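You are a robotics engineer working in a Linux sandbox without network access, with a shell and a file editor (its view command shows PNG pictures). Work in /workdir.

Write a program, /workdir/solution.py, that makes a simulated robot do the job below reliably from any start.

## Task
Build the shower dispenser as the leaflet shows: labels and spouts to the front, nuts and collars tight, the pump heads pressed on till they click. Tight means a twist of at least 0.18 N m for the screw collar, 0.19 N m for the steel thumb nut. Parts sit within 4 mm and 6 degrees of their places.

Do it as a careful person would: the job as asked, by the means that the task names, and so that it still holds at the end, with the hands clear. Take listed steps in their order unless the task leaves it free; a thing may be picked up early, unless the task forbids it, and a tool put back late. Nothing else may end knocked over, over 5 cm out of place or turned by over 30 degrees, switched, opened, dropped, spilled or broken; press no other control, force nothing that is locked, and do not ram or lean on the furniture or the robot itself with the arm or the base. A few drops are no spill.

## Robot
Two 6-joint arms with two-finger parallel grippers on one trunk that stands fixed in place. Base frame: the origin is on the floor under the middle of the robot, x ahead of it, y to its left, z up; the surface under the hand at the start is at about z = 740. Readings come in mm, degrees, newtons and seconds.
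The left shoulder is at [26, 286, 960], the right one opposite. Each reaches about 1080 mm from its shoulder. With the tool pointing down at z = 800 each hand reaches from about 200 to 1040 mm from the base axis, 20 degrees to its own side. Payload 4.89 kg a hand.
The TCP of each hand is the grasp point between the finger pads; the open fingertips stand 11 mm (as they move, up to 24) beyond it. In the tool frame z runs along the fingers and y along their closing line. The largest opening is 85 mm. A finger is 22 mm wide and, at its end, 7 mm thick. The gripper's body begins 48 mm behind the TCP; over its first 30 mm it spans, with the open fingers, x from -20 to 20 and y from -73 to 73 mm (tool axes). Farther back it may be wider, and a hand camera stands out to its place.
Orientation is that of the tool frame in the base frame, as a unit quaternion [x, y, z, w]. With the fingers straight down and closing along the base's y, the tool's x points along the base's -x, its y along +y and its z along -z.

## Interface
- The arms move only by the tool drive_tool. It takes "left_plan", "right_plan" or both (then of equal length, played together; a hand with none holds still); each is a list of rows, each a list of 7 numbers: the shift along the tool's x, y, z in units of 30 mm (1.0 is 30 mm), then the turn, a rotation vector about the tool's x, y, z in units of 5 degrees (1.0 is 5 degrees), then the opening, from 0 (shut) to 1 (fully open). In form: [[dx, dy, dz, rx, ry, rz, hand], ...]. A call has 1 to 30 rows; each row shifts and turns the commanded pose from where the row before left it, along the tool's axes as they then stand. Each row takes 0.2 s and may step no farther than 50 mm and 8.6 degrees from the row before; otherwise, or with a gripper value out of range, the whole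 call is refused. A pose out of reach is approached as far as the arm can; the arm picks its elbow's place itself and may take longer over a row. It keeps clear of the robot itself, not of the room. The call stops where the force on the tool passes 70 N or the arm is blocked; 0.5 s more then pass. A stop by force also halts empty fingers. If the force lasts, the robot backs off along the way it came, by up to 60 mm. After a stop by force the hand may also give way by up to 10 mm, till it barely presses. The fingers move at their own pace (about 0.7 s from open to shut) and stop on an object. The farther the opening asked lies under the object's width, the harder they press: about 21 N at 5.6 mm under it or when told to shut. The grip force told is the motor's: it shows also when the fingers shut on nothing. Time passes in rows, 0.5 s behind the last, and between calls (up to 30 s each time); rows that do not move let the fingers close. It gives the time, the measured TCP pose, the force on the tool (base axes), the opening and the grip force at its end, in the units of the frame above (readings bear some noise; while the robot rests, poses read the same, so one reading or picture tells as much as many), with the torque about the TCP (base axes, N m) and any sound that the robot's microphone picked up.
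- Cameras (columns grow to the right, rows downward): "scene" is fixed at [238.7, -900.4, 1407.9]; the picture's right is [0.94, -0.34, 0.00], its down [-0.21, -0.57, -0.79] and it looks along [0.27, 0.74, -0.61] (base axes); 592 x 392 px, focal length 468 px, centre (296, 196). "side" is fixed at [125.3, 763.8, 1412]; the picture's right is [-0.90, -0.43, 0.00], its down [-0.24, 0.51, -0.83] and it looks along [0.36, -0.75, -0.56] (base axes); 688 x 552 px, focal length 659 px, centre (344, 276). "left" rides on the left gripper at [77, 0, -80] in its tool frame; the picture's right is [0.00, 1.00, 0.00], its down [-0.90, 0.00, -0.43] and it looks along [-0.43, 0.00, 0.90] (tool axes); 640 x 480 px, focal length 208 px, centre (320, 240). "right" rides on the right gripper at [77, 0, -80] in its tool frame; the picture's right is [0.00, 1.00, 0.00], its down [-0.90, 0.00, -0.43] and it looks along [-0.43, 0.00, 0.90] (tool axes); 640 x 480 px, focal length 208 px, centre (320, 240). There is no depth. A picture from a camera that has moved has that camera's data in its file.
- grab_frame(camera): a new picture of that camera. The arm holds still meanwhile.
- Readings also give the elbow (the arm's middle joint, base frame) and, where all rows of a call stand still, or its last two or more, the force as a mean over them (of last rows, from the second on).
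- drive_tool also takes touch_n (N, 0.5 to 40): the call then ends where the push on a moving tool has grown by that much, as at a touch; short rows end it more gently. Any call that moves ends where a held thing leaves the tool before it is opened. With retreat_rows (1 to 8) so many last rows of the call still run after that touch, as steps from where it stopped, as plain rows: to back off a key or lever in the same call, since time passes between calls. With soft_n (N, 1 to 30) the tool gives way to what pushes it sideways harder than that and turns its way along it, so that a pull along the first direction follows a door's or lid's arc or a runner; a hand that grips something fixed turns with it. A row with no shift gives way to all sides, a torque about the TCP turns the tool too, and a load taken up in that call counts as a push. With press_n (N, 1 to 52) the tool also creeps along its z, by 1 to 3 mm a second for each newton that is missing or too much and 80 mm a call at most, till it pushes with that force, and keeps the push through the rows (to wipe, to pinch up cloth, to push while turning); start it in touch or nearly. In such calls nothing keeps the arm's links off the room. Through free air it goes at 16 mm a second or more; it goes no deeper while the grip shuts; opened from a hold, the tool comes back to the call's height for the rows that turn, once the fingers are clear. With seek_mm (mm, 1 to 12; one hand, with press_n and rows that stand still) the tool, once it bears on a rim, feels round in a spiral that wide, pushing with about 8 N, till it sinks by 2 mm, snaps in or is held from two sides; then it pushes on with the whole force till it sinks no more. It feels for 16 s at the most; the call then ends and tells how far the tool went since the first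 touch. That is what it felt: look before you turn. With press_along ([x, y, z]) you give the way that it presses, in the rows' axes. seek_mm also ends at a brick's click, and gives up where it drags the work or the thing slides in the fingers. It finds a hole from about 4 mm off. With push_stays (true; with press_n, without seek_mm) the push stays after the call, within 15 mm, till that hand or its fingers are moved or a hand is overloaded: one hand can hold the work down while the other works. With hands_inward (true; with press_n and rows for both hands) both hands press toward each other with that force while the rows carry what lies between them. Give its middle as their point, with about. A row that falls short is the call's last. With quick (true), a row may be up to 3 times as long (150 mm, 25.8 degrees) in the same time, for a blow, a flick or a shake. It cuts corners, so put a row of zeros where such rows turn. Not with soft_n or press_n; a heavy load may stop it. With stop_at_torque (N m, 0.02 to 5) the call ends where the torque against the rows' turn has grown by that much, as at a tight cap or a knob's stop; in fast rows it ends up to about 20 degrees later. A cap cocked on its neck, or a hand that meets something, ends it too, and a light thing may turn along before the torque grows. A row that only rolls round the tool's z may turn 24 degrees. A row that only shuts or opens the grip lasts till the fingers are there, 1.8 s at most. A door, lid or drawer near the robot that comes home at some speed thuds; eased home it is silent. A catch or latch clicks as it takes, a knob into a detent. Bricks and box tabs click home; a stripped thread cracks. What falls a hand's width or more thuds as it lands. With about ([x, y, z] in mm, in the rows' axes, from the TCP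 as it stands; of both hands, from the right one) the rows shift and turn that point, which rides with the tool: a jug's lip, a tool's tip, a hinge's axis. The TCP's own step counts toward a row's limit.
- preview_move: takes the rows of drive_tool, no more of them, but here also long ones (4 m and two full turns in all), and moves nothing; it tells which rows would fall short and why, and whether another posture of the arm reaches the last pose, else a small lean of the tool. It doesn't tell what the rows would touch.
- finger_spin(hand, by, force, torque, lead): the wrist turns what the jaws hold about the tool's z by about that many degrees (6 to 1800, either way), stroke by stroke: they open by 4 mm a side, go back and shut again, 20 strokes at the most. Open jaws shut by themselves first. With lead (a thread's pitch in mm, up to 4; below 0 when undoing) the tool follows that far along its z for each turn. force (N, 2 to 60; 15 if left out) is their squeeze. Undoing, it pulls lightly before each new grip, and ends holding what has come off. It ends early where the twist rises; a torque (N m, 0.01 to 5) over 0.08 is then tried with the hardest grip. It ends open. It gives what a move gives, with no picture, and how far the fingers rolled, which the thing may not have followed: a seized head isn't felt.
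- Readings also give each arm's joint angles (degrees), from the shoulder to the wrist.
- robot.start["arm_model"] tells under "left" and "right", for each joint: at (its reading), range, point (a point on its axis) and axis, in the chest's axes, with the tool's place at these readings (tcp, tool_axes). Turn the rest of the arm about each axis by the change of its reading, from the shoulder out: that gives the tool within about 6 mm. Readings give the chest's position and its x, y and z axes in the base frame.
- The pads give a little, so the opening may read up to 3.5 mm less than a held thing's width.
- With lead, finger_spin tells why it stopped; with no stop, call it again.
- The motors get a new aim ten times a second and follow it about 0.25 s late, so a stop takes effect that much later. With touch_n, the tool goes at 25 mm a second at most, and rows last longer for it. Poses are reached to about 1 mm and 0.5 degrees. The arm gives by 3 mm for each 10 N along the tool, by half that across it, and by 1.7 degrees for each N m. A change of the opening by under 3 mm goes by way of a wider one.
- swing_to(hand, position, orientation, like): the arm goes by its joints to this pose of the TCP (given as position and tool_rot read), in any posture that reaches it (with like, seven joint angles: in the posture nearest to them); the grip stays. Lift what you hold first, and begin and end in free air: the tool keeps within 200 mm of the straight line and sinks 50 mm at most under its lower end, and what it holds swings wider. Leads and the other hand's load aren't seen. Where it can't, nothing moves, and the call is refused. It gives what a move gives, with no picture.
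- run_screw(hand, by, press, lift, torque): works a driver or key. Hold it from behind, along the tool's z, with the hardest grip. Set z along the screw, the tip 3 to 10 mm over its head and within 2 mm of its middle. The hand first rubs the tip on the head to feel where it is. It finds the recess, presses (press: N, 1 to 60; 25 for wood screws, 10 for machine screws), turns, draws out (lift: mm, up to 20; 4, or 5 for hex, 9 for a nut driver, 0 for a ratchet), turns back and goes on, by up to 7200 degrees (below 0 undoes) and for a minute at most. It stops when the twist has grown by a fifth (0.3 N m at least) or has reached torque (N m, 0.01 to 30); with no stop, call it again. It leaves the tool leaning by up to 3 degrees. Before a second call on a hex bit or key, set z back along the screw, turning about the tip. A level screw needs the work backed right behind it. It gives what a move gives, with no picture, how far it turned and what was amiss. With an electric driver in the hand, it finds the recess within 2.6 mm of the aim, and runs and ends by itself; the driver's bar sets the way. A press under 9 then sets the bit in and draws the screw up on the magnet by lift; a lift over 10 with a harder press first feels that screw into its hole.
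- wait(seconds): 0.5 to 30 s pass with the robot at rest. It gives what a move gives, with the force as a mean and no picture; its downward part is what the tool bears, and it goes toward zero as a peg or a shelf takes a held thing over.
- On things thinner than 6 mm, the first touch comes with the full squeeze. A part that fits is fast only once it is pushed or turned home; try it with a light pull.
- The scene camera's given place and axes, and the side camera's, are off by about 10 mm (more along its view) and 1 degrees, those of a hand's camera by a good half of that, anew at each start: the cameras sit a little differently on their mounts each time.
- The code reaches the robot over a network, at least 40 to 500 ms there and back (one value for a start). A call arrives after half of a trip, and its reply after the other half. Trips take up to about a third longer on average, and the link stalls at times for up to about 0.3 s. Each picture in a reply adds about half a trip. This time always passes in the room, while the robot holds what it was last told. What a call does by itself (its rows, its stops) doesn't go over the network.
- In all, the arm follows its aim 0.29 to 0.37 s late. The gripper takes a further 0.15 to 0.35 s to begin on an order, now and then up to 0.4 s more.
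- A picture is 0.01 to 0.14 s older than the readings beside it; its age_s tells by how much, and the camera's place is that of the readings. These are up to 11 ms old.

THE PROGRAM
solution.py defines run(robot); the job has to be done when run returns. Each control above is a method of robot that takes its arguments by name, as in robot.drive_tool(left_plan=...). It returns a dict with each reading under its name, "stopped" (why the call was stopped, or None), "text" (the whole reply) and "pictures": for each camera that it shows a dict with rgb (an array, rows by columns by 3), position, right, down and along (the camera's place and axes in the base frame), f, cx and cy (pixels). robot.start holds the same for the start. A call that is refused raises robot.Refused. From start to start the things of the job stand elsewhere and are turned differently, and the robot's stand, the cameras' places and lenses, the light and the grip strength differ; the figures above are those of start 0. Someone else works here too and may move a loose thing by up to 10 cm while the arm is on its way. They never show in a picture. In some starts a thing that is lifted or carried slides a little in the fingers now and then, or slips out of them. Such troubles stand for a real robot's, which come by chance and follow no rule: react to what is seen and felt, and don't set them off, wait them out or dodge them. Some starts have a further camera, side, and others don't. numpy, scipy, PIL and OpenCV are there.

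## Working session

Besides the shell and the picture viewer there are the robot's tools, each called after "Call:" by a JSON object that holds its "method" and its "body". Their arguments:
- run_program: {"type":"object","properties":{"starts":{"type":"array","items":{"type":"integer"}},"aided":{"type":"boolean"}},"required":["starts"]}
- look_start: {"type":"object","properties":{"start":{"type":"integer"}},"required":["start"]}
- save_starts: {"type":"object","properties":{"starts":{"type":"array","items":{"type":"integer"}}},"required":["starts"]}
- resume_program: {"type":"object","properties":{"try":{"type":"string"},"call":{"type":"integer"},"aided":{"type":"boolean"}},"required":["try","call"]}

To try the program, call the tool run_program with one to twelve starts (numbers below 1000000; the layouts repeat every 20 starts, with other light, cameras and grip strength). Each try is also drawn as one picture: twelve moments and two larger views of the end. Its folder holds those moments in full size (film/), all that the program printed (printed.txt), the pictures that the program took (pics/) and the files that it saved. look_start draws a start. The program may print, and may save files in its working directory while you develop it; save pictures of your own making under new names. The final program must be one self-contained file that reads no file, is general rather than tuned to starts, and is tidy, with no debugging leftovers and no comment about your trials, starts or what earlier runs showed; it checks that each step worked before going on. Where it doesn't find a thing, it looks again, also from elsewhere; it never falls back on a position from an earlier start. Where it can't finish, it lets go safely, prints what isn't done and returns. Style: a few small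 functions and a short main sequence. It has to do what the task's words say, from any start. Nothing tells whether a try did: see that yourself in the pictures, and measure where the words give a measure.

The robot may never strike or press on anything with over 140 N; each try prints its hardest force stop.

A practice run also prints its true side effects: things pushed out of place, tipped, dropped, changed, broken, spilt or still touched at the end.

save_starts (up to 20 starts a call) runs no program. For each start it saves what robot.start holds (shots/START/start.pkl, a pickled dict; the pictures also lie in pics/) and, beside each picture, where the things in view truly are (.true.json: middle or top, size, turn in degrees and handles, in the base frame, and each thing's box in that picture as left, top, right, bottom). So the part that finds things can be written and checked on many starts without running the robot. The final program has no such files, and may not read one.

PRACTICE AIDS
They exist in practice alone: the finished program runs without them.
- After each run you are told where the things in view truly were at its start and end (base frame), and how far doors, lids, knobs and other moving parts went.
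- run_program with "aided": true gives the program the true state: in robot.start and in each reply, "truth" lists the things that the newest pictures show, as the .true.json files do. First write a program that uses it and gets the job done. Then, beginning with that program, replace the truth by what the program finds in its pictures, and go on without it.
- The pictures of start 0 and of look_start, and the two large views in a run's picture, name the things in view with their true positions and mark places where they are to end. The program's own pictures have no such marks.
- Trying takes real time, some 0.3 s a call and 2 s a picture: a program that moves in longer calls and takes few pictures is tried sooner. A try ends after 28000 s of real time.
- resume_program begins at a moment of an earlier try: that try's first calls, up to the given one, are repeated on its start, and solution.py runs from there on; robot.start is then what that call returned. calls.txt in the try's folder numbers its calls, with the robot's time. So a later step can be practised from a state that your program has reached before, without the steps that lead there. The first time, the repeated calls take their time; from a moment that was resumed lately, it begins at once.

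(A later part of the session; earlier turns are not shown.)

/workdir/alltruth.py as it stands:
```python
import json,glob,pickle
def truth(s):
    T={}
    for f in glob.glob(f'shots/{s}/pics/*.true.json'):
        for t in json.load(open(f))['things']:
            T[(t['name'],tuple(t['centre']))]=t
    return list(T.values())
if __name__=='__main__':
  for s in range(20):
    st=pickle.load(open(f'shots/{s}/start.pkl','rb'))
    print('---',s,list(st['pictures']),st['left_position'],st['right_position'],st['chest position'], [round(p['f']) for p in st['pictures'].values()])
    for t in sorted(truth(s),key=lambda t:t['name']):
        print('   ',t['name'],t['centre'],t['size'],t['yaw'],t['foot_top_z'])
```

```bash
cd /workdir; cat src/e_*.py src/f_*.py
```

```text
# ---------------------------------------------------------------- handling one part

ANY = tuple(range(0, 360, 15))
# tips: the fingertips' height over the part's foot; width: as gripped; wide, loose: the openings to take it and
# to let it go; turns: the hand's yaws on it; spins: the yaws that it may have in its place; stops: heights over
# its place at which to take aim; proud: how far over its place it rests before it is screwed or pressed home
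Handling = namedtuple('Handling', 'tips width wide loose turns spins stops proud')
HANDLING = {
    'bottle': Handling(64, 50, 72, 60, SIDES, (0,), (24,), 0),
    'bar': Handling(1.5, 40, 54, 50, (0, 180), (0, 180), (32,), 0),
    'nut': Handling(2.5, 24, 44, 36, ANY, ANY, (21,), 6),
    'pump': Handling(97, 12, 34, 30, ANY, ANY, (97, 42), 0),
    'collar': Handling(3, 33, 52, 44, ANY, ANY, (48, 20), 6),
    'head': Handling(3, 24, 44, 36, ANY[4:9] + ANY[16:21], (0,), (14,), 5),
}
# Where a part that has fallen over can be taken, the best first: the place on its axis,
# its width there, and how far past the axis the fingertips reach.
WAISTS = {
    'bottle': [*((z, 50, depth) for depth in (14, 2, -12) for z in (62, 40, 18)), (101, 24, 6)],
    'bar': [(4, 40, 2.5)],
    'nut': [(9.5, 24, 5), (9.5, 24, 2)],
    'pump': [(110.5, 12, 6), (110.5, 12, 2.5), (80, 15, 3)],
    'collar': [(9, 33, 7), (9, 33, 2.5)],
    'head': [(-2, 24, 2), (8, 24, 3)],
}
# pose: the hand's, in the part's frame; flaw: how much worse it is than the best hold
Hold = namedtuple('Hold', 'pose width wide flaw')
# goal: the part's pose at the end; on the way to a seat, its pose against that seat
Route = namedtuple('Route', 'arm hold goal')


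def from_above(kind, turn):
    how = HANDLING[kind]
    return Hold(frame(z=how.tips + fingertip(how.width), yaw=turn) @ DOWN, how.width, how.wide, 0)


def off_table(hand, width):
    """The hand's pose, raised as far as its fingers need to clear the table."""
    lowest = min(apply(hand, fingers(opening))[:, 2].min() for opening in (width, width + 12))
    return raised(hand, max(0, TABLE + 1 - lowest))


def holds(part, pose):
    """The ways to take the part in this pose: from above if it stands, else aslant."""
    turns, found = HANDLING[part.kind].turns, []
    if tilt_of(pose) < 3:
        return [from_above(part.kind, turn) for turn in turns]
    for turn, lean in product({*SIDES, *turns[::2]}, range(-180, 180, 18)):
        way = frame(yaw=turn) @ DOWN @ nudge([0, 0, 0, 0, lean, 0])
        for rank, (z, width, depth) in enumerate(WAISTS[part.kind] if (pose @ way)[2, 2] < -0.5 else ()):
            hand = pose @ frame(z=z) @ way @ frame(z=depth - fingertip(width))
            hold = inv(pose) @ off_table(hand, width)
            lift = (pose @ hold - hand)[2, 3]
            if lift < 10 and part.shape.distance(apply(hold, np.vstack([fingers(width + 3), HOUSING]))).min() > 0.2:
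                found.append(Hold(hold, width, width + 12, 0.2 * rank))
    return found


def rate(bench, arm, part, hand, opening):
    """How well the arm can hold the part with its hand there: its clearance, less a little for awkwardness."""
    if hand[2, 2] > -0.5 or not arm.reaches(raised(hand, HANDLING[part.kind].stops[0] + 10)):
        return -np.inf
    body = arm.body(hand)
    room = min(bench.clearance(np.vstack([body, apply(hand, fingers(opening))]), part), body[:, 2].min() - TABLE - 5, 12)
    return room - abs(arm.twist(hand)) / 200 - max(0, 1 - arm.spare(hand) / 100) - (1 + hand[2, 2]) - 3 * abs(hand[2, 1])


def takes(bench, part, pose):
    """The ways in which an arm can take the part in this pose, each as (rating, arm, hold), the best first."""
    rated = [(rate(bench, arm, part, pose @ hold.pose, hold.wide) - hold.flaw, arm, hold)
             for hold in holds(part, pose) for arm in bench.arms]
    return sorted((way for way in rated if way[0] > 0.5), key=itemgetter(0), reverse=True)


def plan(bench, part, start, seat):
    """The best route for taking the part from start to this seat, or None."""
    how, best = HANDLING[part.kind], (2, None)
    for take, arm, hold in takes(bench, part, start):
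        for spin in (frame(yaw=yaw) for yaw in how.spins if 0.9 * take + 1.1 > best[0]):
            put = rate(bench, arm, part, seat @ spin @ hold.pose, how.loose)
            best = max(best, (0.8 * min(take, put) + 0.1 * (take + put), Route(arm, hold, spin)), key=itemgetter(0))
    return best[1]


def free_spots(bench, part):
    """Places of bare table, those midway between the arms first."""
    first, spots = bench.all('rest')[0].pose[0, 3] - 60, []
    poses = [frame(x, y, TABLE) for x in np.arange(first, 750, 30) for y in range(-420, 421, 30)]
    for pose in sorted(poses, key=lambda pose: -min(arm.spare(pose @ DOWN) for arm in bench.arms)):
        if all(apart(pose, other) > 50 for other in (part.middle, *part.stops, *spots)):
            if bench.clearance(apply(pose, np.vstack([dots(part.shape.radius, 10), [0, 0, 10]])), part) > 35:
                spots.append(pose)
    return spots[:12]


def detours(bench, part):
    """Routes to bare table: first those that leave the part upright, then those that leave it on its side."""
    spots, ways = free_spots(bench, part), takes(bench, part, part.pose)
    for angle, (_, arm, hold) in product((90, -90) if part.kind == 'pump' else (0, 90, -90), ways):
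        lie = part.shape.laid(hold.pose[:3, 1] * angle)
        for spot in spots if (lie @ hold.pose)[2, 2] < -0.5 else ():
            goals = [spot @ frame(yaw=yaw) @ lie for yaw in ANY]
            rated = [(rate(bench, arm, part, off_table(goal @ hold.pose, hold.width), 85), goal) for goal in goals]
            for put, goal in sorted(rated, key=itemgetter(0), reverse=True):
                if put > 8 and bench.clearance(apply(goal, part.shape.points), part) > 20:
                    yield Route(arm, hold, goal)


def inspect(bench, arm, part):
    """Goes over the part and finds it precisely."""
    for _ in range(2):
        bench.go(arm, bench.vantage(arm, part.middle, max(930, part.top + 90)))
        view = arm.look()
        if bench.spot(part, [view]):
            return bench.watch(view, part)
        if not bench.spot(part, [view], 120, 180):
            break
    raise Trouble(f'the {part.kind} is not where it was')


def regard(arm, view):
    """Measures how the held part sits in the fingers; tells how far it has slid sideways. One view can't tell a
    small part's slide toward the camera from one along the fingers, so only long parts are fitted freely."""
    part, before, trials = arm.held, arm.held.pose, []
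    for z in (0, 3, -3, 7, 12, 18):
        part.pose = arm.pose @ frame(z=z) @ arm.grip
        turn = 10 * (part.kind in ('bottle', 'bar'))
        trials.append((fit(part, [view], slack=(0, 0, 4, 0, 0, turn), about=arm.pose) - 0.05 * bool(z), part.pose))
    share, part.pose = max([(0.35, before), *trials], key=itemgetter(0))
    pose = part.pose
    if part.kind not in ('bottle', 'bar', 'pump') or refit(part, [view], slack=(4, 0.5, 4, 0, 2, turn), about=arm.pose) < share + 0.1:
        part.pose = pose
    arm.grip = inv(arm.pose) @ part.pose
    ends = part.shape.outline(np.zeros(3))[:, 0]
    return np.linalg.norm((apply(part.pose, ends) - apply(before, ends))[:, :2], axis=1).max()


def overlap(part, hand):
    """How far the fingers of the hand in this pose reach below the part's top."""
    return part.top - apply(hand, fingers(HANDLING[part.kind].width))[:, 2].min()


def grasp(bench, arm, part, hold):
    over = overlap(part, part.pose @ hold.pose) + 12
    arm.opening = hold.wide
    bench.go(arm, raised(part.pose @ hold.pose, over + 25))
    if not bench.spot(part, [arm.look()], turn=25):
        raise Trouble(f'the {part.kind} has moved')
    hand = part.pose @ hold.pose
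    arm.settle(raised(hand, over), 1)
    arm.move(raised(hand, 1), step=5, touch_n=8)
    if arm.pose[2, 3] - hand[2, 3] > 4.5:
        raise Trouble('the fingers have met something')
    arm.settle(hand, 0.8)
    arm.set_opening(0)
    if abs(arm.width - hold.width) > 4:
        raise Trouble(f'the fingers have missed the {part.kind}')
    view = arm.look()
    part.pose = arm.pose @ frame(0, -(inv(arm.pose) @ part.pose)[1, 3]) @ inv(arm.pose) @ part.pose
    refit(part, [view], slack=(1.2, 0.5, 0, 0, 0, 3 * (part.kind in ('bottle', 'bar'))), about=arm.pose)
    arm.hold(part)


def take(bench, arm, part, hold):
    grasp(bench, arm, part, hold)
    part.origin, arm.clicked = part.pose, False
    if arm.move(raised(arm.pose, 10), step=5, touch_n=20)['stopped']:
        arm.held = None
        raise Trouble(f'the {part.kind} is held fast')
    arm.move(raised(arm.pose, HANDLING[part.kind].stops[0]), step=12)


def let_go(arm, part, opening=0):
    """Opens the fingers and lifts them clear of the part."""
    arm.held = None
    arm.set_opening(opening or HANDLING[part.kind].loose)
    arm.move(raised(arm.pose, overlap(part, arm.pose) + 25), step=15)


def offer(bench, arm, goal):
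    """Brings the held part down onto goal; tells how far over it the part has come to rest."""
    part, how = arm.held, HANDLING[arm.held.kind]

    def aim(height):
        return raised(goal, height) @ inv(arm.grip)

    def height():
        return part.pose[2, 3] - goal[2, 3]

    bench.go(arm, aim(how.stops[0] + 25))
    regard(arm, arm.look())
    for stop, following in zip(how.stops, (*how.stops[1:], -2)):
        for _ in range(4):
            arm.settle(aim(stop))
            if regard(arm, arm.look()) < 0.6:
                break
        arm.lower(aim(following), 5)
        if height() > max(following, how.proud, 4) + 2.5:
            arm.drive([np.eye(4)] * 3, press_n=6, seek_mm=3, press_along=(-arm.pose[2, :3]).tolist())
            arm.lower(raised(arm.pose, min(-0.5, following - height())), 5)
        if height() > max(following, how.proud, 4) + 2.5:
            break
    return height()


def set_down(bench, arm, goal, opening=0):
    part = arm.held
    offer(bench, arm, off_table(goal @ inv(arm.grip), arm.width) @ arm.grip)
    let_go(arm, part, opening)
    part.pose = goal


def locate_assembly(bench, arm):
    """Finds the bracket with all that is on it, looking square across it."""
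    for back in (80, 30, 110):
        pose = bench.bracket.pose
        bench.go(arm, bench.vantage(arm, pose, 950, back, yaw_of(pose) + np.array([90, -90])))
        view = arm.look()
        if bench.spot_assembly(view):
            return
        bench.spot_assembly(view, 120, 60)
    raise Trouble('the bracket does not show clearly')


def sight(bench, route, place):
    """Takes a small part near its place and finds the assembly from there; tells whether it could."""
    arm = route.arm
    hand = raised(bench.seat(place) @ route.goal @ route.hold.pose, HANDLING[arm.held.kind].stops[0] + 55)
    bench.go(arm, bench.vantage(arm, hand, hand[2, 3], 15, [yaw_of(hand)]))
    return bench.spot_assembly(arm.look())


def insert(bench, route, place):
    """Puts the held part in its place, as far as it goes by itself, and keeps hold of it."""
    arm, part, how = route.arm, route.arm.held, HANDLING[route.arm.held.kind]
    for attempt in range(3):
        if attempt or part.kind not in ('bottle', 'bar') and not sight(bench, route, place):
            locate_assembly(bench, arm)
        height = offer(bench, arm, bench.seat(place) @ route.goal)
        if height < max(how.proud, 4) + 2.5:
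            return
        arm.move(raised(arm.pose, how.stops[0] + 15 - height), step=10)
    raise Trouble(f'the {part.kind} does not go into its place')


def relay(bench, part, place):
    """Puts the part where a hand can take it on from: on bare table, an upright pump in a free bottle."""
    if part.kind == 'pump' and part.stands:
        for neck in ((x, place[1]) for x in POCKETS):
            vacant = all(apart(bench.seat(neck), pump.pose) > 20 for pump in bench.all('pump'))
            route = vacant and plan(bench, part, part.pose, bench.seat(neck))
            if route and plan(bench, part, bench.seat(neck), bench.seat(place)):
                take(bench, route.arm, part, route.hold)
                insert(bench, route, neck)
                let_go(route.arm, part)
                part.pose = bench.seat(neck)
                return
    else:
        fallen = not part.stands
        for arm, hold, goal in islice(detours(bench, part), 100):
            if fallen and part.kind != 'pump' or plan(bench, part, goal, bench.seat(place)):
                part.stops.append(goal)
                take(bench, arm, part, hold)
                set_down(bench, arm, goal, 85)
                return part.stands or bench.find(part)
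    raise Trouble(f'no hand can get at the {part.kind}')


def bring(bench, part, place):
    """Takes the part to its place, by way of other spots if need be; gives the arm that holds it."""
    for _ in range(4):
        route = plan(bench, part, part.pose, bench.seat(place))
        arm = route.arm if route else bench.nearest_arm(part.pose)
        arm.opening = 85.0 if part.kind in ('bottle', 'bar') else HANDLING[part.kind].wide + 10
        if part.kind in ('bottle', 'bar'):
            locate_assembly(bench, arm)
        inspect(bench, arm, part)
        if part.kind in ('pump', 'bar') or part.stands and (part.kind != 'bottle' or bench.face_label(arm, part)):
            if route := plan(bench, part, part.pose, bench.seat(place)):
                take(bench, route.arm, part, route.hold)
                insert(bench, route, place)
                return route.arm
        relay(bench, part, place)
    raise Trouble(f'no hand can bring the {part.kind} to its place')


# ---------------------------------------------------------------- the job

PITCHES = {'nut': 1, 'collar': 3}
TIGHT = 0.3


def tighten(bench, arm, part, seat):
    """Screws the part home, with the hand centred on the thread; takes it off again if it does not run true."""
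    how, pitch = HANDLING[part.kind], PITCHES[part.kind]
    axis = frame(*(seat + part.pose)[:2, 3] / 2, seat[2, 3] + how.proud)
    arm.held = None
    arm.set_opening(how.loose)
    arm.settle(axis @ from_above(part.kind, yaw_of(arm.pose)).pose, 0.3)
    travel, tight = 0, False
    for _ in range(6):
        if not tight and travel < how.proud + 3:
            reply = arm.spin(by=min(1800, (how.proud + 3.5 - travel) * 360 / pitch), torque=TIGHT, lead=pitch)
            travel += reply['fingers rolled'] * pitch / 360
            tight = 'rose to the torque' in (reply['stopped'] or '')
    if tight and travel > how.proud - 1.5:
        return let_go(arm, part)
    for _ in range(4):
        arm.spin(by=-1800, torque=2 * TIGHT, lead=-pitch)
        if abs(arm.width - how.width) < 4:
            part.pose = arm.pose @ inv(from_above(part.kind, 0).pose)
            arm.hold(part)
            break
    raise Trouble(f'the {part.kind} has not run home on its thread')


def press_on(bench, arm, part, seat):
    """Takes hold of the head anew where it rests on its stem, turns its spout to the front and presses it till it clicks."""
    how, turn = HANDLING[part.kind], yaw_of(inv(arm.grip))
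    let_go(arm, part)
    if not arm.clicked:
        part.pose = raised(seat, how.proud)
        grasp(bench, arm, part, from_above(part.kind, turn))
        arm.settle(frame(*part.pose[:3, 3], yaw_of(seat)) @ inv(arm.grip))
        arm.lower(raised(arm.pose, -how.proud - 8), 19)
        let_go(arm, part)
    if not arm.clicked:
        arm.set_opening(0)
        arm.lower(raised(arm.pose, -45), 30)
        arm.move(raised(arm.pose, 35), step=15)
    if not arm.clicked:
        raise Trouble('the head has not clicked')


def leave(bench, arm, part, seat):
    let_go(arm, part)


def confirm(bench, arm, part):
    """Checks by sight that the part sits in its place."""
    arm.opening = 85
    for back in (0, 60, -40):
        bench.go(arm, bench.vantage(arm, part.pose, part.pose[2, 3] + part.shape.height + 70, back))
        view = arm.look()
        seen = bench.spot_assembly(view) and candidates(part, bench.but(part), [view], 6, 10)
        if seen and apart(seen[0].pose, part.pose) < 3.5:
            if not part.shape.period or abs(wrap(yaw_of(seen[0].pose) - yaw_of(part.pose))) < 5:
                return True
    return False


def recover(bench, part):
    """Frees the hands after a step that failed; a part that is still held goes back where it came from."""
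    part.place = None
    for arm in bench.arms:
        with suppress(Trouble):
            if arm.held:
                set_down(bench, arm, part.origin)
        with suppress(Trouble):
            if arm.held:
                arm.lower(raised(arm.pose, TABLE - arm.pose[2, 3]), 5)
        arm.held = None
        with suppress(Trouble):
            if arm.pose[2, 3] < 950:
                arm.set_opening(max(arm.width, HANDLING[part.kind].loose))
                arm.move(arm.climb(arm.pose, 950)[0], step=15)


def install(bench, part, place):
    finish = {'nut': tighten, 'collar': tighten, 'head': press_on}.get(part.kind, leave)
    for attempt in range(8):
        if attempt:
            bench.find(part)
        try:
            arm = bring(bench, part, place)
            finish(bench, arm, part, bench.seat(place))
            part.place, part.pose = place, bench.seat(place)
            if confirm(bench, arm, part):
                return
            if finish is not leave:
                return print(f'A {part.kind} is fast, but does not show clearly in its place.')
            raise Trouble(f'the {part.kind} is not seen in its place')
        except Trouble as trouble:
            print(f'Trouble: {trouble}.')
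            recover(bench, part)
    raise Trouble(f'a {part.kind} could not be fitted')


def make_room(bench, bar):
    """Pushes the empty bracket off the bar, from inside its middle pocket, till a hand will fit between the two."""
    hand = apply(bar.pose @ from_above('bar', 0).pose, np.vstack([fingers(HANDLING['bar'].wide), HOUSING]))
    filled = [('bracket', frame()), *(('bottle', frame(x, 0, 8)) for x in POCKETS)]
    arm = bench.nearest_arm(bench.bracket.pose)
    for _ in range(3):
        locate_assembly(bench, arm)
        start = bench.bracket.pose
        away = -np.sign(apply(inv(start), bar.pose[:3, 3])[1])
        distance = next((y for y in range(50) if all(
            Thing(kind, start @ frame(0, y * away) @ place).distance(hand).min() > 2.5 for kind, place in filled)), 50)
        if distance < 2:
            return
        inside = min((start @ frame(z=14 + fingertip(15), yaw=yaw) @ DOWN for yaw in (90, -90)), key=lambda pose: abs(arm.twist(pose)))
        arm.opening = 15
        bench.go(arm, raised(inside, 40))
        arm.lower(inside, 8)
        for push in (distance + 18, distance + 14):
            arm.move(frame(*start[:3, 1] * away * push) @ inside, step=4, touch_n=40)
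        arm.move(raised(arm.pose, 80))
        arm.opening = 85
        bench.shift_assembly(start @ frame(0, away * (distance + 3)))


def build(bench):
    bench.survey()
    _, rack, bench.bracket, *bottles = (bench.pick(kind, colour) for kind, colour, *_ in STOCK[:6])
    bench.bracket.place = (0, 0)
    make_room(bench, bench.pick('bar'))
    for bottle, x in zip(bottles, POCKETS):
        install(bench, bottle, (x, 8))
    install(bench, bench.pick('bar'), (0, 93))
    for x in STUDS:
        install(bench, bench.pick('nut'), (x, 101))
    for kind, z in (('pump', 29), ('collar', 108), ('head', 141)):
        for x in sorted(POCKETS, key=lambda x: -apart(bench.seat((x, z)), rack.pose)):
            install(bench, bench.pick(kind), (x, z))


def run(robot):
    bench = Bench(robot)
    try:
        build(bench)
        print('The dispenser is built.')
    except Trouble as trouble:
        fitted = ', '.join(thing.kind for thing in bench.mounted() if thing is not bench.bracket) or 'nothing'
        print(f'The dispenser is not finished: {trouble}. Fitted so far: {fitted}.')
    for arm in bench.arms:
        with suppress(Trouble):
            bench.travel(arm, bench.berth(arm))
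```

```bash
cd /workdir; cat dbg.py lg.sh; python lay.py 2>/dev/null | head -60
```

```text
# ======== development logging
import time as _time, traceback as _tb, pickle as _pk
_LOG = open('log.txt', 'w', buffering=1); _S = dict(t=0, truth=[], n=0, snaps=[])
def _log(*a): print(f"[{_S['t']:.0f} #{_S['n']}]", *a, file=_LOG)
def _fmt(p): return f"({p[0,3]:.1f},{p[1,3]:.1f},{p[2,3]:.1f} y{yaw_of(p):.1f} t{tilt_of(p):.1f})"
def _true(thing):
    c = apply(thing.pose, [0, {'head': -11.7, 'bracket': 2}.get(thing.kind, 0), thing.shape.height / 2])
    T = [t for t in _S['truth'] if [k for k in ('bracket','bottle','bar','nut','collar','head','pump','leaflet','') if k in t['name']][0] == thing.kind]
    if not T: return ''
    t = min(T, key=lambda t: np.linalg.norm(c - t['centre']))
    return f" err{np.round(c - t['centre'], 1).tolist()} Tyaw {t['yaw']} Ttilt {t['tilt']}"
class _Robot:
    def __init__(s, r): s.r = r; s.start = r.start; s.Refused = r.Refused
    def __getattr__(s, name):
        f = getattr(s.r, name)
        def call(**k):
            r = f(**k); _S['n'] += 1
            if 'time' in r: _S['t'] = r['time']
            if name == 'grab_frame': _S['truth'] = r.get('truth', [])
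            opts = {a: b for a, b in k.items() if 'plan' not in a}
            if name != 'grab_frame':
                h = k.get('hand') or ('left' if 'left_plan' in k else 'right')
                extra = [l for l in r['text'].split('\n') if not l.startswith(('left_', 'right_', 'chest', 'time', 'left joints', 'right joints', 'truth'))]
                if opts or extra:
                    _log('   ', h[0], name if name != 'drive_tool' else '', opts, r[h + '_position'], 'F', r[h + '_ft_force'], 'w', r[h + '_gripper_width'], ' | '.join(extra).replace("the force on the tool changed by as much as was asked; the commanded pose now lies on the row's line, as far along as the tool got", 'TOUCH')[:330])
            return r
        return call
def _wrap(owner, name, after=None, before=None):
    f = getattr(owner, name) if owner else globals()[name]
    def g(*a, **k):
        if before: _log(name, before(*a, **k))
        r = f(*a, **k)
        if after: _log(name, after(r, *a, **k))
        return r
    setattr(owner, name, g) if owner else globals().__setitem__(name, g)
_refit = refit
def refit(thing, views, others=(), **k):
    p0 = thing.pose; q = _refit(thing, views, others, **k); _S['q'] = round(q, 2)
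    _S['snaps'].append((_S['n'], thing.kind, thing.colour, p0, thing.pose, q, [(o.kind, o.pose, o.colour, o.place) for o in others], k, [(v.n, v.tool, v.width, v.mount_, v.given) for v in views], _S['truth']))
    return q
_scan = scan
def scan(*a, **k):
    _S['q'] = None
    for i, p in enumerate(_scan(*a, **k)):
        if not i: _S['sc'] = round(p[0], 2)
        yield p
_identify = identify
def identify(part, others, views, reach):
    n = len(_S['snaps']); p0 = part.pose; r = _identify(part, others, views, reach); del _S['snaps'][n:]
    _S['snaps'].append((_S['n'], part.kind, part.colour, p0, r[1], r[0], [(o.kind, o.pose, o.colour, o.place) for o in others], dict(identify=reach), [(v.n, v.tool, v.width, v.mount_, v.given) for v in views], _S['truth']))
    _log('identify', part.kind, reach, f"q {r[0]:.2f}", _fmt(r[1]), _true(Thing(part.kind, r[1]))); return r
_vi = View.__init__
def _init(s, picture, mount):
    _vi(s, picture, mount); s.n, s.tool, s.width, s.mount_ = picture['n'], picture['tool'], picture['width'], np.copy(mount)
View.__init__ = _init
_pic = Arm.picture
Arm.picture = lambda s: _pic(s) | {'n': f"{_S['n']:03d}_{s.name}"}
_wrap(Bench, 'spot', after=lambda r, b, t, v, reach=12, *a, **k: f"{t.kind} r{reach} {r} sc {_S['sc']} q {_S['q']} {_fmt(t.pose)}{_true(t)}")
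_wrap(Bench, 'find', before=lambda b, t: t.kind)
_wrap(Bench, 'calibrate', after=lambda r, b, arm, p: f"{arm.name} {arm.mount.round(2).tolist()} {r and _fmt(r.pose)}")
_wrap(Bench, 'take_stock', after=lambda r, b, v: ' '.join(f"{t.kind}{_fmt(t.pose)}" for t in b.things))
_wrap(None, 'print_on', after=lambda r, b, side, *a: f"{side} {r}")
def _g(arm):
    g = arm.grip @ frame(z=HANDLING[arm.held.kind].tips + fingertip(HANDLING[arm.held.kind].width)); z = g[:3, 2]
    return f"in hand {g[:3,3].round(1).tolist()} lean x{np.degrees(z[0]):.1f} y{np.degrees(z[1]):.1f} turn {yaw_of(inv(arm.grip)):.1f}"
_wrap(None, 'regard', after=lambda r, arm, v: f"{arm.held.kind} slid {r:.1f} sc 0 q {fit(Thing(arm.held.kind, arm.held.pose), [v], slack=(.01,0,0,0,0,0), reaches=(1.2,)):.2f} w {arm.width} {_g(arm)} {_fmt(arm.held.pose)}{_true(arm.held)}")
_wrap(Bench, 'spot_assembly', after=lambda r, b, v, reach=8, *a: f"r{reach} {r} sc {_S['sc']} q {_S['q']} {_fmt(b.bracket.pose)}{_true(b.bracket)}")
_wrap(None, 'install', before=lambda b, p, pl: f"==== {p.kind} {p.colour} {_fmt(p.pose)} -> {pl} {_fmt(b.seat(pl))}")
_wrap(None, 'grasp', before=lambda b, arm, p, hold: f"{arm.name} {_fmt(hold.pose)} w{hold.width} hand {_fmt(p.pose @ hold.pose)} twist {arm.twist(p.pose @ hold.pose):.0f}")
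_wrap(None, 'set_down', before=lambda b, arm, goal, *a: f"{_fmt(goal)} hand {_fmt(goal @ inv(arm.grip))} twist {arm.twist(goal @ inv(arm.grip)):.0f}")
_wrap(None, 'offer', after=lambda r, b, arm, goal: f"{arm.held.kind} rests {r:.1f} off {apart(arm.held.pose, goal):.1f}")
_wrap(None, 'confirm', after=lambda r, b, arm, p: f"{p.kind} {r} sc {_S['sc']} q {_S['q']}{_true(p)} yaw {yaw_of(p.pose):.1f}")
for _n in ('relay', 'recover', 'make_room'): _wrap(None, _n, before=lambda *a: '')
_print = print
def print(*a, **k):
    _print(*a, **k)
    if 'file' not in k: _log('PRINT', *a)
_run = run
def run(robot):
    try: _run(_Robot(robot))
    except Exception: _log(_tb.format_exc()); _print(_tb.format_exc()[-600:])
    _pk.dump(_S['snaps'], open('snaps.pkl', 'wb')); _log('cpu', _time.process_time())
#!/bin/bash
# lg.sh run from to
awk -v a=$2 -v b=$3 '{n=$2; gsub(/[#\]]/,"",n); if ($1 !~ /^\[/ || (n+0>=a && n+0<=b)) print}' runs/$1/log.txt | sed -e 's/stopped in row/row/; s/(left hand)//; s/(right hand)//' | cut -c1-${4:-250}
```

Call:
{"method": "run_program", "body": {"starts": [180,182,183,184,186,188], "aided": true}}

```text
start 180: the program ran to its end; ended at 1689 s after 607 calls; force stops 0; side effects: none; picture: runs/029_start180/film.png
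truly, at the start (base frame, mm): dispenser bracket middle [574.0, -75.0, 799.0], turned -100.0 degrees; orange shampoo bottle middle [486.0, 412.0, 796.0], turned -27.0 degrees; pump middle [599.0, -340.0, 809.0], turned -90.0 degrees; cream conditioner bottle middle [714.0, 253.0, 796.0], turned 126.0 degrees; pump middle [599.0, -400.0, 809.0], turned -90.0 degrees; green body wash bottle middle [837.0, 77.0, 796.0], turned 8.0 degrees; pump middle [599.0, -460.0, 809.0], turned -90.0 degrees; lock bar middle [464.0, -100.0, 756.0], turned -90.0 degrees; screw collar middle [422.0, -319.0, 749.0], turned -62.0 degrees; pump head middle [427.0, 135.0, 750.0], turned -89.0 degrees; screw collar middle [544.0, -436.0, 749.0], turned -85.0 degrees; pump head middle [476.0, 184.0, 750.0], turned -110.0 degrees; screw collar middle [457.0, -501.0, 749.0], turned -122.0 degrees; pump head middle [496.0, 255.0, 750.0], turned -75.0 degrees; steel thumb nut middle [524.0, 130.0, 747.0], turned -73.0 degrees; steel thumb nut middle [557.0, 234.0, 747.0], turned 7.0 degrees
truly, at the end (base frame, mm): dispenser bracket middle [574.0, -75.0, 799.0], turned -100.0 degrees; orange shampoo bottle middle [584.0, 2.0, 804.0], turned -98.0 degrees; pump middle [571.0, -75.0, 830.0], turned -67.0 degrees; cream conditioner bottle middle [572.0, -75.0, 804.0], turned -99.0 degrees; pump middle [583.0, 2.0, 830.0], turned -159.0 degrees; green body wash bottle middle [559.0, -151.0, 804.0], turned -98.0 degrees; pump middle [736.0, -249.0, 749.0], turned 48.0 degrees; lock bar middle [571.0, -74.0, 837.0], turned -100.0 degrees; screw collar middle [422.0, -319.0, 749.0], turned -62.0 degrees; pump head middle [427.0, 135.0, 750.0], turned -89.0 degrees; screw collar middle [544.0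, -436.0, 749.0], turned -85.0 degrees; pump head middle [476.0, 184.0, 750.0], turned -110.0 degrees; screw collar middle [457.0, -501.0, 749.0], turned -122.0 degrees; pump head middle [496.0, 255.0, 750.0], turned -75.0 degrees; steel thumb nut middle [595.0, 60.0, 848.0], turned 101.0 degrees; steel thumb nut middle [548.0, -210.0, 848.0], turned -86.0 degrees
Trouble: the nut was let fall.
Trouble: the nut was let fall.
Trouble: the pump was let fall.
Trouble: the pump was let fall.
Trouble: the pump has left the fingers.
The dispenser is not finished: the left arm fell short: stopped in row 1 (left hand): the held thing left the tool; the commanded pose is now the measured one. Fitted so far: bar, bottle, bottle, bottle, pump, pump, nut, nut.

start 182: the program ran to its end; ended at 2810 s after 679 calls; force stops 0; side effects: none; picture: runs/029_start182/film.png
truly, at the start (base frame, mm): dispenser bracket middle [616.0, -61.0, 799.0], turned -102.0 degrees; orange shampoo bottle middle [731.0, 54.0, 796.0], turned 32.0 degrees; pump middle [649.0, -290.0, 809.0], turned -90.0 degrees; cream conditioner bottle middle [687.0, 274.0, 796.0], turned -11.0 degrees; pump middle [649.0, -350.0, 809.0], turned -90.0 degrees; green body wash bottle middle [809.0, 287.0, 796.0], turned -121.0 degrees; pump middle [649.0, -410.0, 809.0], turned -90.0 degrees; lock bar middle [511.0, -48.0, 756.0], turned -89.0 degrees; screw collar middle [502.0, -262.0, 749.0], turned -101.0 degrees; pump head middle [484.0, 189.0, 750.0], turned -89.0 degrees; screw collar middle [556.0, -270.0, 749.0], turned -88.0 degrees; pump head middle [591.0, 283.0, 750.0], turned 49.0 degrees; screw collar middle [509.0, -412.0, 749.0], turned 12.0 degrees; pump head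 middle [513.0, 297.0, 750.0], turned 48.0 degrees; steel thumb nut middle [580.0, 228.0, 747.0], turned -99.0 degrees; steel thumb nut middle [664.0, 184.0, 747.0], turned -114.0 degrees
truly, at the end (base frame, mm): dispenser bracket middle [616.0, -61.0, 799.0], turned -102.0 degrees; orange shampoo bottle middle [629.0, 17.0, 804.0], turned -102.0 degrees; pump middle [649.0, -290.0, 809.0], turned -90.0 degrees; cream conditioner bottle middle [613.0, -60.0, 804.0], turned -101.0 degrees; pump middle [649.0, -350.0, 809.0], turned -90.0 degrees; green body wash bottle middle [598.0, -136.0, 804.0], turned -101.0 degrees; pump middle [649.0, -410.0, 809.0], turned -90.0 degrees; lock bar middle [554.0, -56.0, 767.0], turned -108.0 degrees; screw collar middle [502.0, -262.0, 749.0], turned -101.0 degrees; pump head middle [484.0, 189.0, 750.0], turned -89.0 degrees; screw collar middle [556.0, -270.0, 749.0], turned -88.0 degrees; pump head middle [591.0, 283.0, 750.0], turned 49.0 degrees; screw collar middle [509.0, -412.0, 749.0], turned 12.0 degrees; pump head middle [513.0, 297.0, 750.0], turned 48.0 degrees; steel thumb nut middle [580.0, 228.0, 747.0], turned -99.0 degrees; steel thumb nut middle [664.0, 184.0, 747.0], turned -114.0 degrees
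Trouble: the bottle was let fall.
Trouble: the bottle has moved.
Trouble: the bottle was let fall.
Trouble: the bar was let fall.
Trouble: no hand can get at the bar.
The dispenser is not finished: a bar is not to be found. Fitted so far: bottle, bottle, bottle.

start 183: the program ran to its end; ended at 3820 s after 1169 calls; force stops 0; side effects: none; picture: runs/029_start183/film.png
truly, at the start (base frame, mm): dispenser bracket middle [620.0, -44.0, 799.0], turned -83.0 degrees; orange shampoo bottle middle [786.0, 254.0, 796.0], turned -111.0 degrees; pump middle [649.0, -340.0, 809.0], turned -90.0 degrees; cream conditioner bottle middle [693.0, 176.0, 796.0], turned -127.0 degrees; pump middle [649.0, -400.0, 809.0], turned -90.0 degrees; green body wash bottle middle [500.0, 351.0, 796.0], turned -33.0 degrees; pump middle [649.0, -460.0, 809.0], turned -90.0 degrees; lock bar middle [514.0, -100.0, 756.0], turned -90.0 degrees; screw collar middle [551.0, -302.0, 749.0], turned 174.0 degrees; pump head middle [474.0, 99.0, 750.0], turned -74.0 degrees; screw collar middle [593.0, -379.0, 749.0], turned -112.0 degrees; pump head middle [510.0, 179.0, 750.0], turned -86.0 degrees; screw collar middle [508.0, -431.0, 749.0], turned -155.0 degrees; pump head middle [615.0, 227.0, 750.0], turned 41.0 degrees; steel thumb nut middle [617.0, 169.0, 747.0], turned -89.0 degrees; steel thumb nut middle [697.0, 268.0, 747.0], turned -4.0 degrees
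truly, at the end (base frame, mm): dispenser bracket middle [623.0, -48.0, 799.0], turned -83.0 degrees; orange shampoo bottle middle [611.0, 29.0, 804.0], turned -81.0 degrees; pump middle [621.0, -47.0, 830.0], turned 156.0 degrees; cream conditioner bottle middle [621.0, -48.0, 804.0], turned -81.0 degrees; pump middle [612.0, 29.0, 830.0], turned -51.0 degrees; green body wash bottle middle [631.0, -126.0, 804.0], turned -81.0 degrees; pump middle [630.0, -126.0, 830.0], turned -49.0 degrees; lock bar middle [620.0, -48.0, 837.0], turned -83.0 degrees; screw collar middle [621.0, -48.0, 857.0], turned 175.0 degrees; pump head middle [574.0, 68.0, 752.0], turned -178.0 degrees; screw collar middle [631.0, -126.0, 857.0], turned -111.0 degrees; pump head middle [486.0, 191.0, 750.0], turned -91.0 degrees; screw collar middle [611.0, 29.0, 857.0], turned -134.0 degrees; pump head middle [615.0, 227.0, 750.0], turned 41.0 degrees; steel thumb nut middle [638.0, -184.0, 848.0], turned -156.0 degrees; steel thumb nut middle [604.0, 88.0, 848.0], turned -62.0 degrees
Trouble: the bottle was let fall.
Trouble: the bottle was let fall.
Trouble: the bottle is held fast.
Trouble: the pump was let fall.
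Trouble: the pump was let fall.
Trouble: the pump has left the fingers.
Trouble: the fingers have missed the pump.
Trouble: the collar was let fall.
Trouble: the head was let fall.
Trouble: no hand can get at the head.
Trouble: no hand can get at the head.
Trouble: no hand can get at the head.
Trouble: no hand can get at the head.
Trouble: no hand can get at the head.
Trouble: no hand can get at the head.
Trouble: no hand can get at the head.
The dispenser is not finished: a head could not be fitted. Fitted so far: bar, bottle, bottle, bottle, pump, pump, pump, collar, collar, collar, nut, nut.

start 184: the program ran to its end; ended at 2254 s after 718 calls; force stops 0; side effects: none; picture: runs/029_start184/film.png
truly, at the start (base frame, mm): dispenser bracket middle [639.0, -145.0, 799.0], turned 81.0 degrees; orange shampoo bottle middle [750.0, 177.0, 796.0], turned -11.0 degrees; pump middle [599.0, -340.0, 809.0], turned -90.0 degrees; cream conditioner bottle middle [627.0, 212.0, 796.0], turned -102.0 degrees; pump middle [599.0, -400.0, 809.0], turned -90.0 degrees; green body wash bottle middle [585.0, 104.0, 796.0], turned 179.0 degrees; pump middle [599.0, -460.0, 809.0], turned -90.0 degrees; lock bar middle [464.0, -100.0, 756.0], turned -90.0 degrees; screw collar middle [477.0, -291.0, 749.0], turned 86.0 degrees; pump head middle [463.0, 87.0, 750.0], turned -103.0 degrees; screw collar middle [512.0, -361.0, 749.0], turned -97.0 degrees; pump head middle [527.0, 208.0, 750.0], turned -132.0 degrees; screw collar middle [430.0, -406.0, 749.0], turned -8.0 degrees; pump head middle [437.0, 304.0, 750.0], turned -73.0 degrees; steel thumb nut middle [652.0, 84.0, 747.0], turned -171.0 degrees; steel thumb nut middle [522.0, 278.0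, 747.0], turned -81.0 degrees
truly, at the end (base frame, mm): dispenser bracket middle [639.0, -145.0, 799.0], turned 81.0 degrees; orange shampoo bottle middle [630.0, -222.0, 804.0], turned 80.0 degrees; pump middle [618.0, -256.0, 849.0], turned -117.0 degrees; cream conditioner bottle middle [641.0, -145.0, 804.0], turned 80.0 degrees; pump middle [653.0, -67.0, 830.0], turned 97.0 degrees; green body wash bottle middle [653.0, -67.0, 804.0], turned 82.0 degrees; pump middle [599.0, -460.0, 809.0], turned -90.0 degrees; lock bar middle [641.0, -146.0, 837.0], turned -98.0 degrees; screw collar middle [477.0, -291.0, 749.0], turned 86.0 degrees; pump head middle [463.0, 87.0, 750.0], turned -103.0 degrees; screw collar middle [512.0, -361.0, 749.0], turned -97.0 degrees; pump head middle [527.0, 208.0, 750.0], turned -132.0 degrees; screw collar middle [430.0, -406.0, 749.0], turned -8.0 degrees; pump head middle [437.0, 304.0, 750.0], turned -73.0 degrees; steel thumb nut middle [620.0, -280.0, 848.0], turned 130.0 degrees; steel thumb nut middle [661.0, -9.0, 848.0], turned 28.0 degrees
Trouble: the bottle was let fall.
Trouble: the bottle was let fall.
Trouble: the nut was let fall.
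Trouble: the pump was let fall.
Trouble: the pump was let fall.
The dispenser is not finished: a pump is not to be found. Fitted so far: bar, bottle, bottle, bottle, pump, nut, nut.

start 186: the program ran to its end; ended at 1733 s after 719 calls; force stops 0; side effects: none; picture: runs/029_start186/film.png
truly, at the start (base frame, mm): dispenser bracket middle [718.0, 4.0, 799.0], turned 87.0 degrees; orange shampoo bottle middle [896.0, 174.0, 796.0], turned -110.0 degrees; pump middle [699.0, -340.0, 809.0], turned -90.0 degrees; cream conditioner bottle middle [569.0, 381.0, 796.0], turned 28.0 degrees; pump middle [699.0, -400.0, 809.0], turned -90.0 degrees; green body wash bottle middle [816.0, 311.0, 796.0], turned 2.0 degrees; pump middle [699.0, -460.0, 809.0], turned -90.0 degrees; lock bar middle [564.0, -100.0, 756.0], turned -90.0 degrees; screw collar middle [631.0, -292.0, 749.0], turned 56.0 degrees; pump head middle [531.0, 120.0, 750.0], turned -60.0 degrees; screw collar middle [518.0, -375.0, 749.0], turned -142.0 degrees; pump head middle [655.0, 267.0, 750.0], turned -84.0 degrees; screw collar middle [600.0, -518.0, 749.0], turned -73.0 degrees; pump head middle [577.0, 208.0, 750.0], turned 124.0 degrees; steel thumb nut middle [630.0, 140.0, 747.0], turned 115.0 degrees; steel thumb nut middle [724.0, 236.0, 747.0], turned -121.0 degrees
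truly, at the end (base frame, mm): dispenser bracket middle [718.0, 4.0, 799.0], turned 87.0 degrees; orange shampoo bottle middle [716.0, -73.0, 804.0], turned 88.0 degrees; pump middle [720.0, 4.0, 830.0], turned -51.0 degrees; cream conditioner bottle middle [721.0, 4.0, 804.0], turned 87.0 degrees; pump middle [725.0, 82.0, 830.0], turned 37.0 degrees; green body wash bottle middle [725.0, 82.0, 804.0], turned 88.0 degrees; pump middle [715.0, -74.0, 830.0], turned -63.0 degrees; lock bar middle [720.0, 5.0, 837.0], turned -94.0 degrees; screw collar middle [716.0, -73.0, 857.0], turned 64.0 degrees; pump head middle [732.0, 3.0, 891.0], turned 87.0 degrees; screw collar middle [725.0, 82.0, 857.0], turned -114.0 degrees; pump head middle [736.0, 81.0, 891.0], turned 87.0 degrees; screw collar middle [721.0, 4.0, 857.0], turned -29.0 degrees; pump head middle [727.0, -75.0, 891.0], turned 86.0 degrees; steel thumb nut middle [712.0, -133.0, 848.0], turned 66.0 degrees; steel thumb nut middle [728.0, 141.0, 848.0], turned -173.0 degrees
Trouble: the pump was let fall.
Trouble: the head has moved.
The dispenser is built.

start 188: the program ran to its end; ended at 3164 s after 1383 calls; force stops 0; side effects: none; picture: runs/029_start188/film.png
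truly, at the start (base frame, mm): dispenser bracket middle [678.0, 12.0, 799.0], turned -83.0 degrees; orange shampoo bottle middle [713.0, 289.0, 796.0], turned -9.0 degrees; pump middle [599.0, -190.0, 809.0], turned -90.0 degrees; cream conditioner bottle middle [754.0, 441.0, 796.0], turned -23.0 degrees; pump middle [599.0, -250.0, 809.0], turned -90.0 degrees; green body wash bottle middle [574.0, 75.0, 796.0], turned -3.0 degrees; pump middle [599.0, -310.0, 809.0], turned -90.0 degrees; lock bar middle [465.0, 49.0, 756.0], turned -89.0 degrees; screw collar middle [497.0, -192.0, 749.0], turned -97.0 degrees; pump head middle [502.0, 250.0, 750.0], turned -80.0 degrees; screw collar middle [482.0, -255.0, 749.0], turned 78.0 degrees; pump head middle [470.0, 338.0, 750.0], turned -82.0 degrees; screw collar middle [423.0, -247.0, 749.0], turned 89.0 degrees; pump head middle [582.0, 424.0, 750.0], turned -140.0 degrees; steel thumb nut middle [652.0, 336.0, 747.0], turned -98.0 degrees; steel thumb nut middle [566.0, 260.0, 747.0], turned -62.0 degrees
truly, at the end (base frame, mm): dispenser bracket middle [677.0, 12.0, 799.0], turned -83.0 degrees; orange shampoo bottle middle [665.0, 89.0, 804.0], turned -83.0 degrees; pump middle [685.0, -66.0, 830.0], turned -85.0 degrees; cream conditioner bottle middle [675.0, 11.0, 804.0], turned -83.0 degrees; pump middle [666.0, 89.0, 830.0], turned -53.0 degrees; green body wash bottle middle [685.0, -66.0, 804.0], turned -82.0 degrees; pump middle [675.0, 11.0, 830.0], turned -61.0 degrees; lock bar middle [675.0, 11.0, 837.0], turned -83.0 degrees; screw collar middle [665.0, 89.0, 857.0], turned 78.0 degrees; pump head middle [654.0, 87.0, 891.0], turned -83.0 degrees; screw collar middle [685.0, -66.0, 857.0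], turned 86.0 degrees; pump head middle [664.0, 10.0, 891.0], turned -83.0 degrees; screw collar middle [675.0, 11.0, 857.0], turned 108.0 degrees; pump head middle [674.0, -67.0, 891.0], turned -83.0 degrees; steel thumb nut middle [659.0, 148.0, 848.0], turned -120.0 degrees; steel thumb nut middle [692.0, -124.0, 848.0], turned -135.0 degrees
Trouble: the bottle was let fall.
Trouble: the bottle was let fall.
Trouble: the nut was let fall.
Trouble: the collar was let fall.
Trouble: no hand can bring the collar to its place.
Trouble: the fingers have met something.
Trouble: no hand can bring the collar to its place.
Trouble: the collar was let fall.
The dispenser is built.
```

```bash
cd /workdir; grep -n "DROP\|PRINT\|====" runs/029_start180/log.txt | cut -c1-200; ./lg.sh 029_start180 520 610 260 | grep -v touch_n
```

```text
6:[134 #49] install ==== bottle orange (486.0,412.4,740.0 y-114.7 t0.0) -> (-78.0, 8) (585.1,1.6,748.0 y-99.8 t0.0)
28:[209 #88] install ==== bottle cream (714.1,253.7,740.0 y-54.0 t0.0) -> (0.0, 8) (571.6,-75.0,748.0 y-99.8 t0.0)
52:[292 #129] install ==== bottle green (836.4,76.9,740.0 y-82.0 t0.0) -> (78.0, 8) (558.3,-151.5,748.0 y-99.8 t0.0)
95:[429 #209] install ==== bar grey (463.7,-100.0,752.0 y-89.9 t0.0) -> (0, 93) (572.4,-74.5,833.0 y-99.6 t0.0)
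110:[488 #246] install ==== nut light (523.0,129.0,740.0 y-88.0 t0.0) -> (-137.0, 101) (595.0,60.4,841.0 y-99.8 t0.0)
120:[524 #262] DROP nut (608.7,51.8,919.4 y-99.8 t0.3)
121:[524 #262] PRINT Trouble: the nut was let fall.
153:[1000 #370] install ==== nut light (555.8,238.6,740.0 y-80.4 t0.0) -> (137.0, 101) (548.9,-211.1,841.0 y-99.6 t0.0)
163:[1032 #386] DROP nut (560.5,-10.5,883.2 y-98.0 t0.0)
164:[1032 #386] PRINT Trouble: the nut was let fall.
187:[1335 #452] install ==== pump light (598.6,-400.1,748.0 y-111.0 t0.0) -> (-78.0, 29) (584.3,2.6,769.0 y-99.7 t0.0)
199:[1363 #467] DROP pump (597.5,-196.2,902.5 y-97.4 t0.0)
200:[1363 #467] PRINT Trouble: the pump was let fall.
228:[1490 #519] install ==== pump light (598.8,-340.2,748.0 y-107.1 t0.0) -> (0.0, 29) (571.0,-74.9,769.0 y-99.7 t0.0)
252:[1551 #556] install ==== pump light (598.7,-460.2,748.0 y-85.3 t0.0) -> (78.0, 29) (557.8,-152.0,769.0 y-99.7 t0.0)
261:[1579 #571] DROP pump (571.1,-144.6,921.9 y-40.0 t0.7)
262:[1579 #571] PRINT Trouble: the pump was let fall.
275:[1681 #603] PRINT Trouble: the pump has left the fingers.
279:[1682 #604] PRINT The dispenser is not finished: the left arm fell short: stopped in row 1 (left hand): the held thing left the tool; the commanded pose is now the measured one. Fitted so far: bar
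[1498 #522] spot pump r12 True sc 0.68 q 0.9 (598.6,-339.9,748.0 y-107.5 t0.0) err[-0.4, 0.1, -0.3] Tyaw -90.0 Ttilt 0
[1498 #522] spot pump r12 True sc 0.66 q 0.93 (598.7,-460.2,748.0 y-85.3 t0.0) err[-0.3, -0.2, -0.3] Tyaw -90.0 Ttilt 0
[1498 #522] spot collar r12 True sc 0.52 q 0.9 (421.8,-319.6,740.0 y-88.6 t0.0) err[-0.2, -0.6, 0.0] Tyaw -62.0 Ttilt 0
[1498 #522] spot collar r12 True sc 0.48 q 0.84 (543.6,-435.9,740.0 y-87.7 t0.0) err[-0.4, 0.1, 0.0] Tyaw -85.0 Ttilt 0
[1498 #522] grasp right (0.0,0.0,121.0 y105.0 t180.0) w12 hand (598.6,-339.9,869.0 y-2.5 t180.0) twist 3
[1502 #524] spot pump r12 True sc 0.69 q 0.84 (598.6,-340.2,748.0 y-107.6 t0.0) err[-0.4, -0.2, -0.3] Tyaw -90.0 Ttilt 0
[1522 #536] spot_assembly r8 True sc 0.63 q 0.66 (571.2,-74.7,740.0 y-99.7 t0.0) err[-0.9, -0.1, -0.2] Tyaw -100.0 Ttilt 0
[1525 #538] regard pump slid 0.0 sc 0 q 0.84 w 12.1 in hand [-0.1, -0.5, -0.6] lean x0.1 y-0.2 turn 105.5 (570.4,-76.2,892.4 y-84.8 t0.8) err[-0.3, -0.8, 0.1] Tyaw -67.0 Ttilt 1
[1529 #542] regard pump slid 0.0 sc 0 q 0.87 w 12.1 in hand [-0.1, -0.5, -0.6] lean x0.1 y-0.2 turn 105.5 (572.1,-75.3,866.1 y-84.3 t0.4) err[-0.3, -0.1, -0.2] Tyaw -67.0 Ttilt 1
[1538 #548] regard pump slid 0.0 sc 0 q 0.70 w 12.1 in hand [-0.1, -0.5, -0.6] lean x0.1 y-0.2 turn 105.5 (571.5,-74.2,811.2 y-84.8 t0.6) err[-0.3, -0.3, -0.1] Tyaw -67.0 Ttilt 0
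[1546 #552] offer pump rests 0.2 off 1.0
[1551 #556] spot_assembly r8 True sc 0.62 q 0.62 (571.0,-75.1,740.0 y-99.7 t0.0) err[-1.1, -0.4, -0.2] Tyaw -100.0 Ttilt 0
[1551 #556] confirm pump True sc 0.66 q 0.8 err[-0.0, -0.1, -0.3] Tyaw -67.0 Ttilt 0 yaw -99.7
[1551 #556] install ==== pump light (598.7,-460.2,748.0 y-85.3 t0.0) -> (78.0, 29) (557.8,-152.0,769.0 y-99.7 t0.0)
[1558 #559] spot pump r12 True sc 0.67 q 0.82 (598.6,-460.2,748.0 y-83.8 t0.0) err[-0.4, -0.2, -0.3] Tyaw -90.0 Ttilt 0
[1558 #559] spot collar r12 True sc 0.4 q 0.96 (543.5,-436.0,740.0 y-87.8 t0.0) err[-0.5, -0.0, 0.0] Tyaw -85.0 Ttilt 0
[1558 #559] spot collar r12 True sc 0.8 q 0.88 (456.6,-501.6,740.0 y-89.0 t0.0) err[-0.4, -0.6, 0.0] Tyaw -122.0 Ttilt 0
[1558 #559] grasp right (0.0,0.0,121.0 y60.0 t180.0) w12 hand (598.6,-460.2,869.0 y-23.8 t180.0) twist -5
[1561 #561] spot pump r12 True sc 0.72 q 0.9 (598.7,-460.0,748.0 y-80.8 t0.0) err[-0.3, 0.0, -0.3] Tyaw -90.0 Ttilt 0
[1579 #571]     r  {} [572.3, -143.5, 1043.2] F [0.4, 1.6, -0.4] w 36.6 heard: thud, thud
[1579 #571] DROP pump (571.1,-144.6,921.9 y-40.0 t0.7)
[1579 #571] PRINT Trouble: the pump was let fall.
[1579 #571] recover 
[1579 #571] find pump
[1591 #577] identify pump 150 q 0.76 (562.0,-255.5,740.9 y27.2 t82.7)  err[-0.0, 0.1, -0.4] Tyaw 117.0 Ttilt 84
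[1622 #583] identify pump 30 q 0.77 (561.3,-255.3,743.0 y26.2 t84.4)  err[-0.4, 0.3, -0.1] Tyaw 117.0 Ttilt 84
[1654 #589] spot pump r12 True sc 0.02 q 0.68 (561.4,-255.5,743.0 y26.2 t84.4) err[-0.4, 0.0, -0.1] Tyaw 117.0 Ttilt 84
[1654 #589] spot collar r12 True sc 0.7 q 0.64 (421.3,-320.2,740.0 y-87.5 t0.0) err[-0.7, -1.2, 0.0] Tyaw -62.0 Ttilt 0
[1654 #589] spot collar r12 True sc 0.29 q 0.77 (543.4,-436.5,740.0 y-85.8 t0.0) err[-0.6, -0.5, 0.0] Tyaw -85.0 Ttilt 0
[1654 #589] grasp left (-18.0,8.8,123.4 y-30.0 t126.0) w12 hand (666.4,-194.8,773.1 y23.1 t139.8) twist 41
[1659 #591] spot pump r12 True sc 0.29 q 0.78 (560.1,-256.6,743.0 y26.4 t84.4) err[-1.8, -0.8, -0.1] Tyaw 117.0 Ttilt 84
[1677 #602] spot_assembly r8 True sc 0.46 q 0.51 (570.3,-74.4,740.0 y-99.6 t0.0) err[-1.7, 0.2, -0.2] Tyaw -100.0 Ttilt 0
[1681 #603] PRINT Trouble: the pump has left the fingers.
[1681 #603] recover 
[1681 #603] find pump
[1682 #604]     l  {} [542.2, -137.7, 1012.1] F [0.7, -0.9, 0.1] w 0.2 row 1 : the held thing left the tool; the commanded pose is now the measured one
[1682 #604] PRINT The dispenser is not finished: the left arm fell short: row 1 : the held thing left the tool; the commanded pose is now the measured one. Fitted so far: bar, bottle, bottle, bottle, pump, pump, nut, nut.
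[1688 #607] cpu 319.973783057
```

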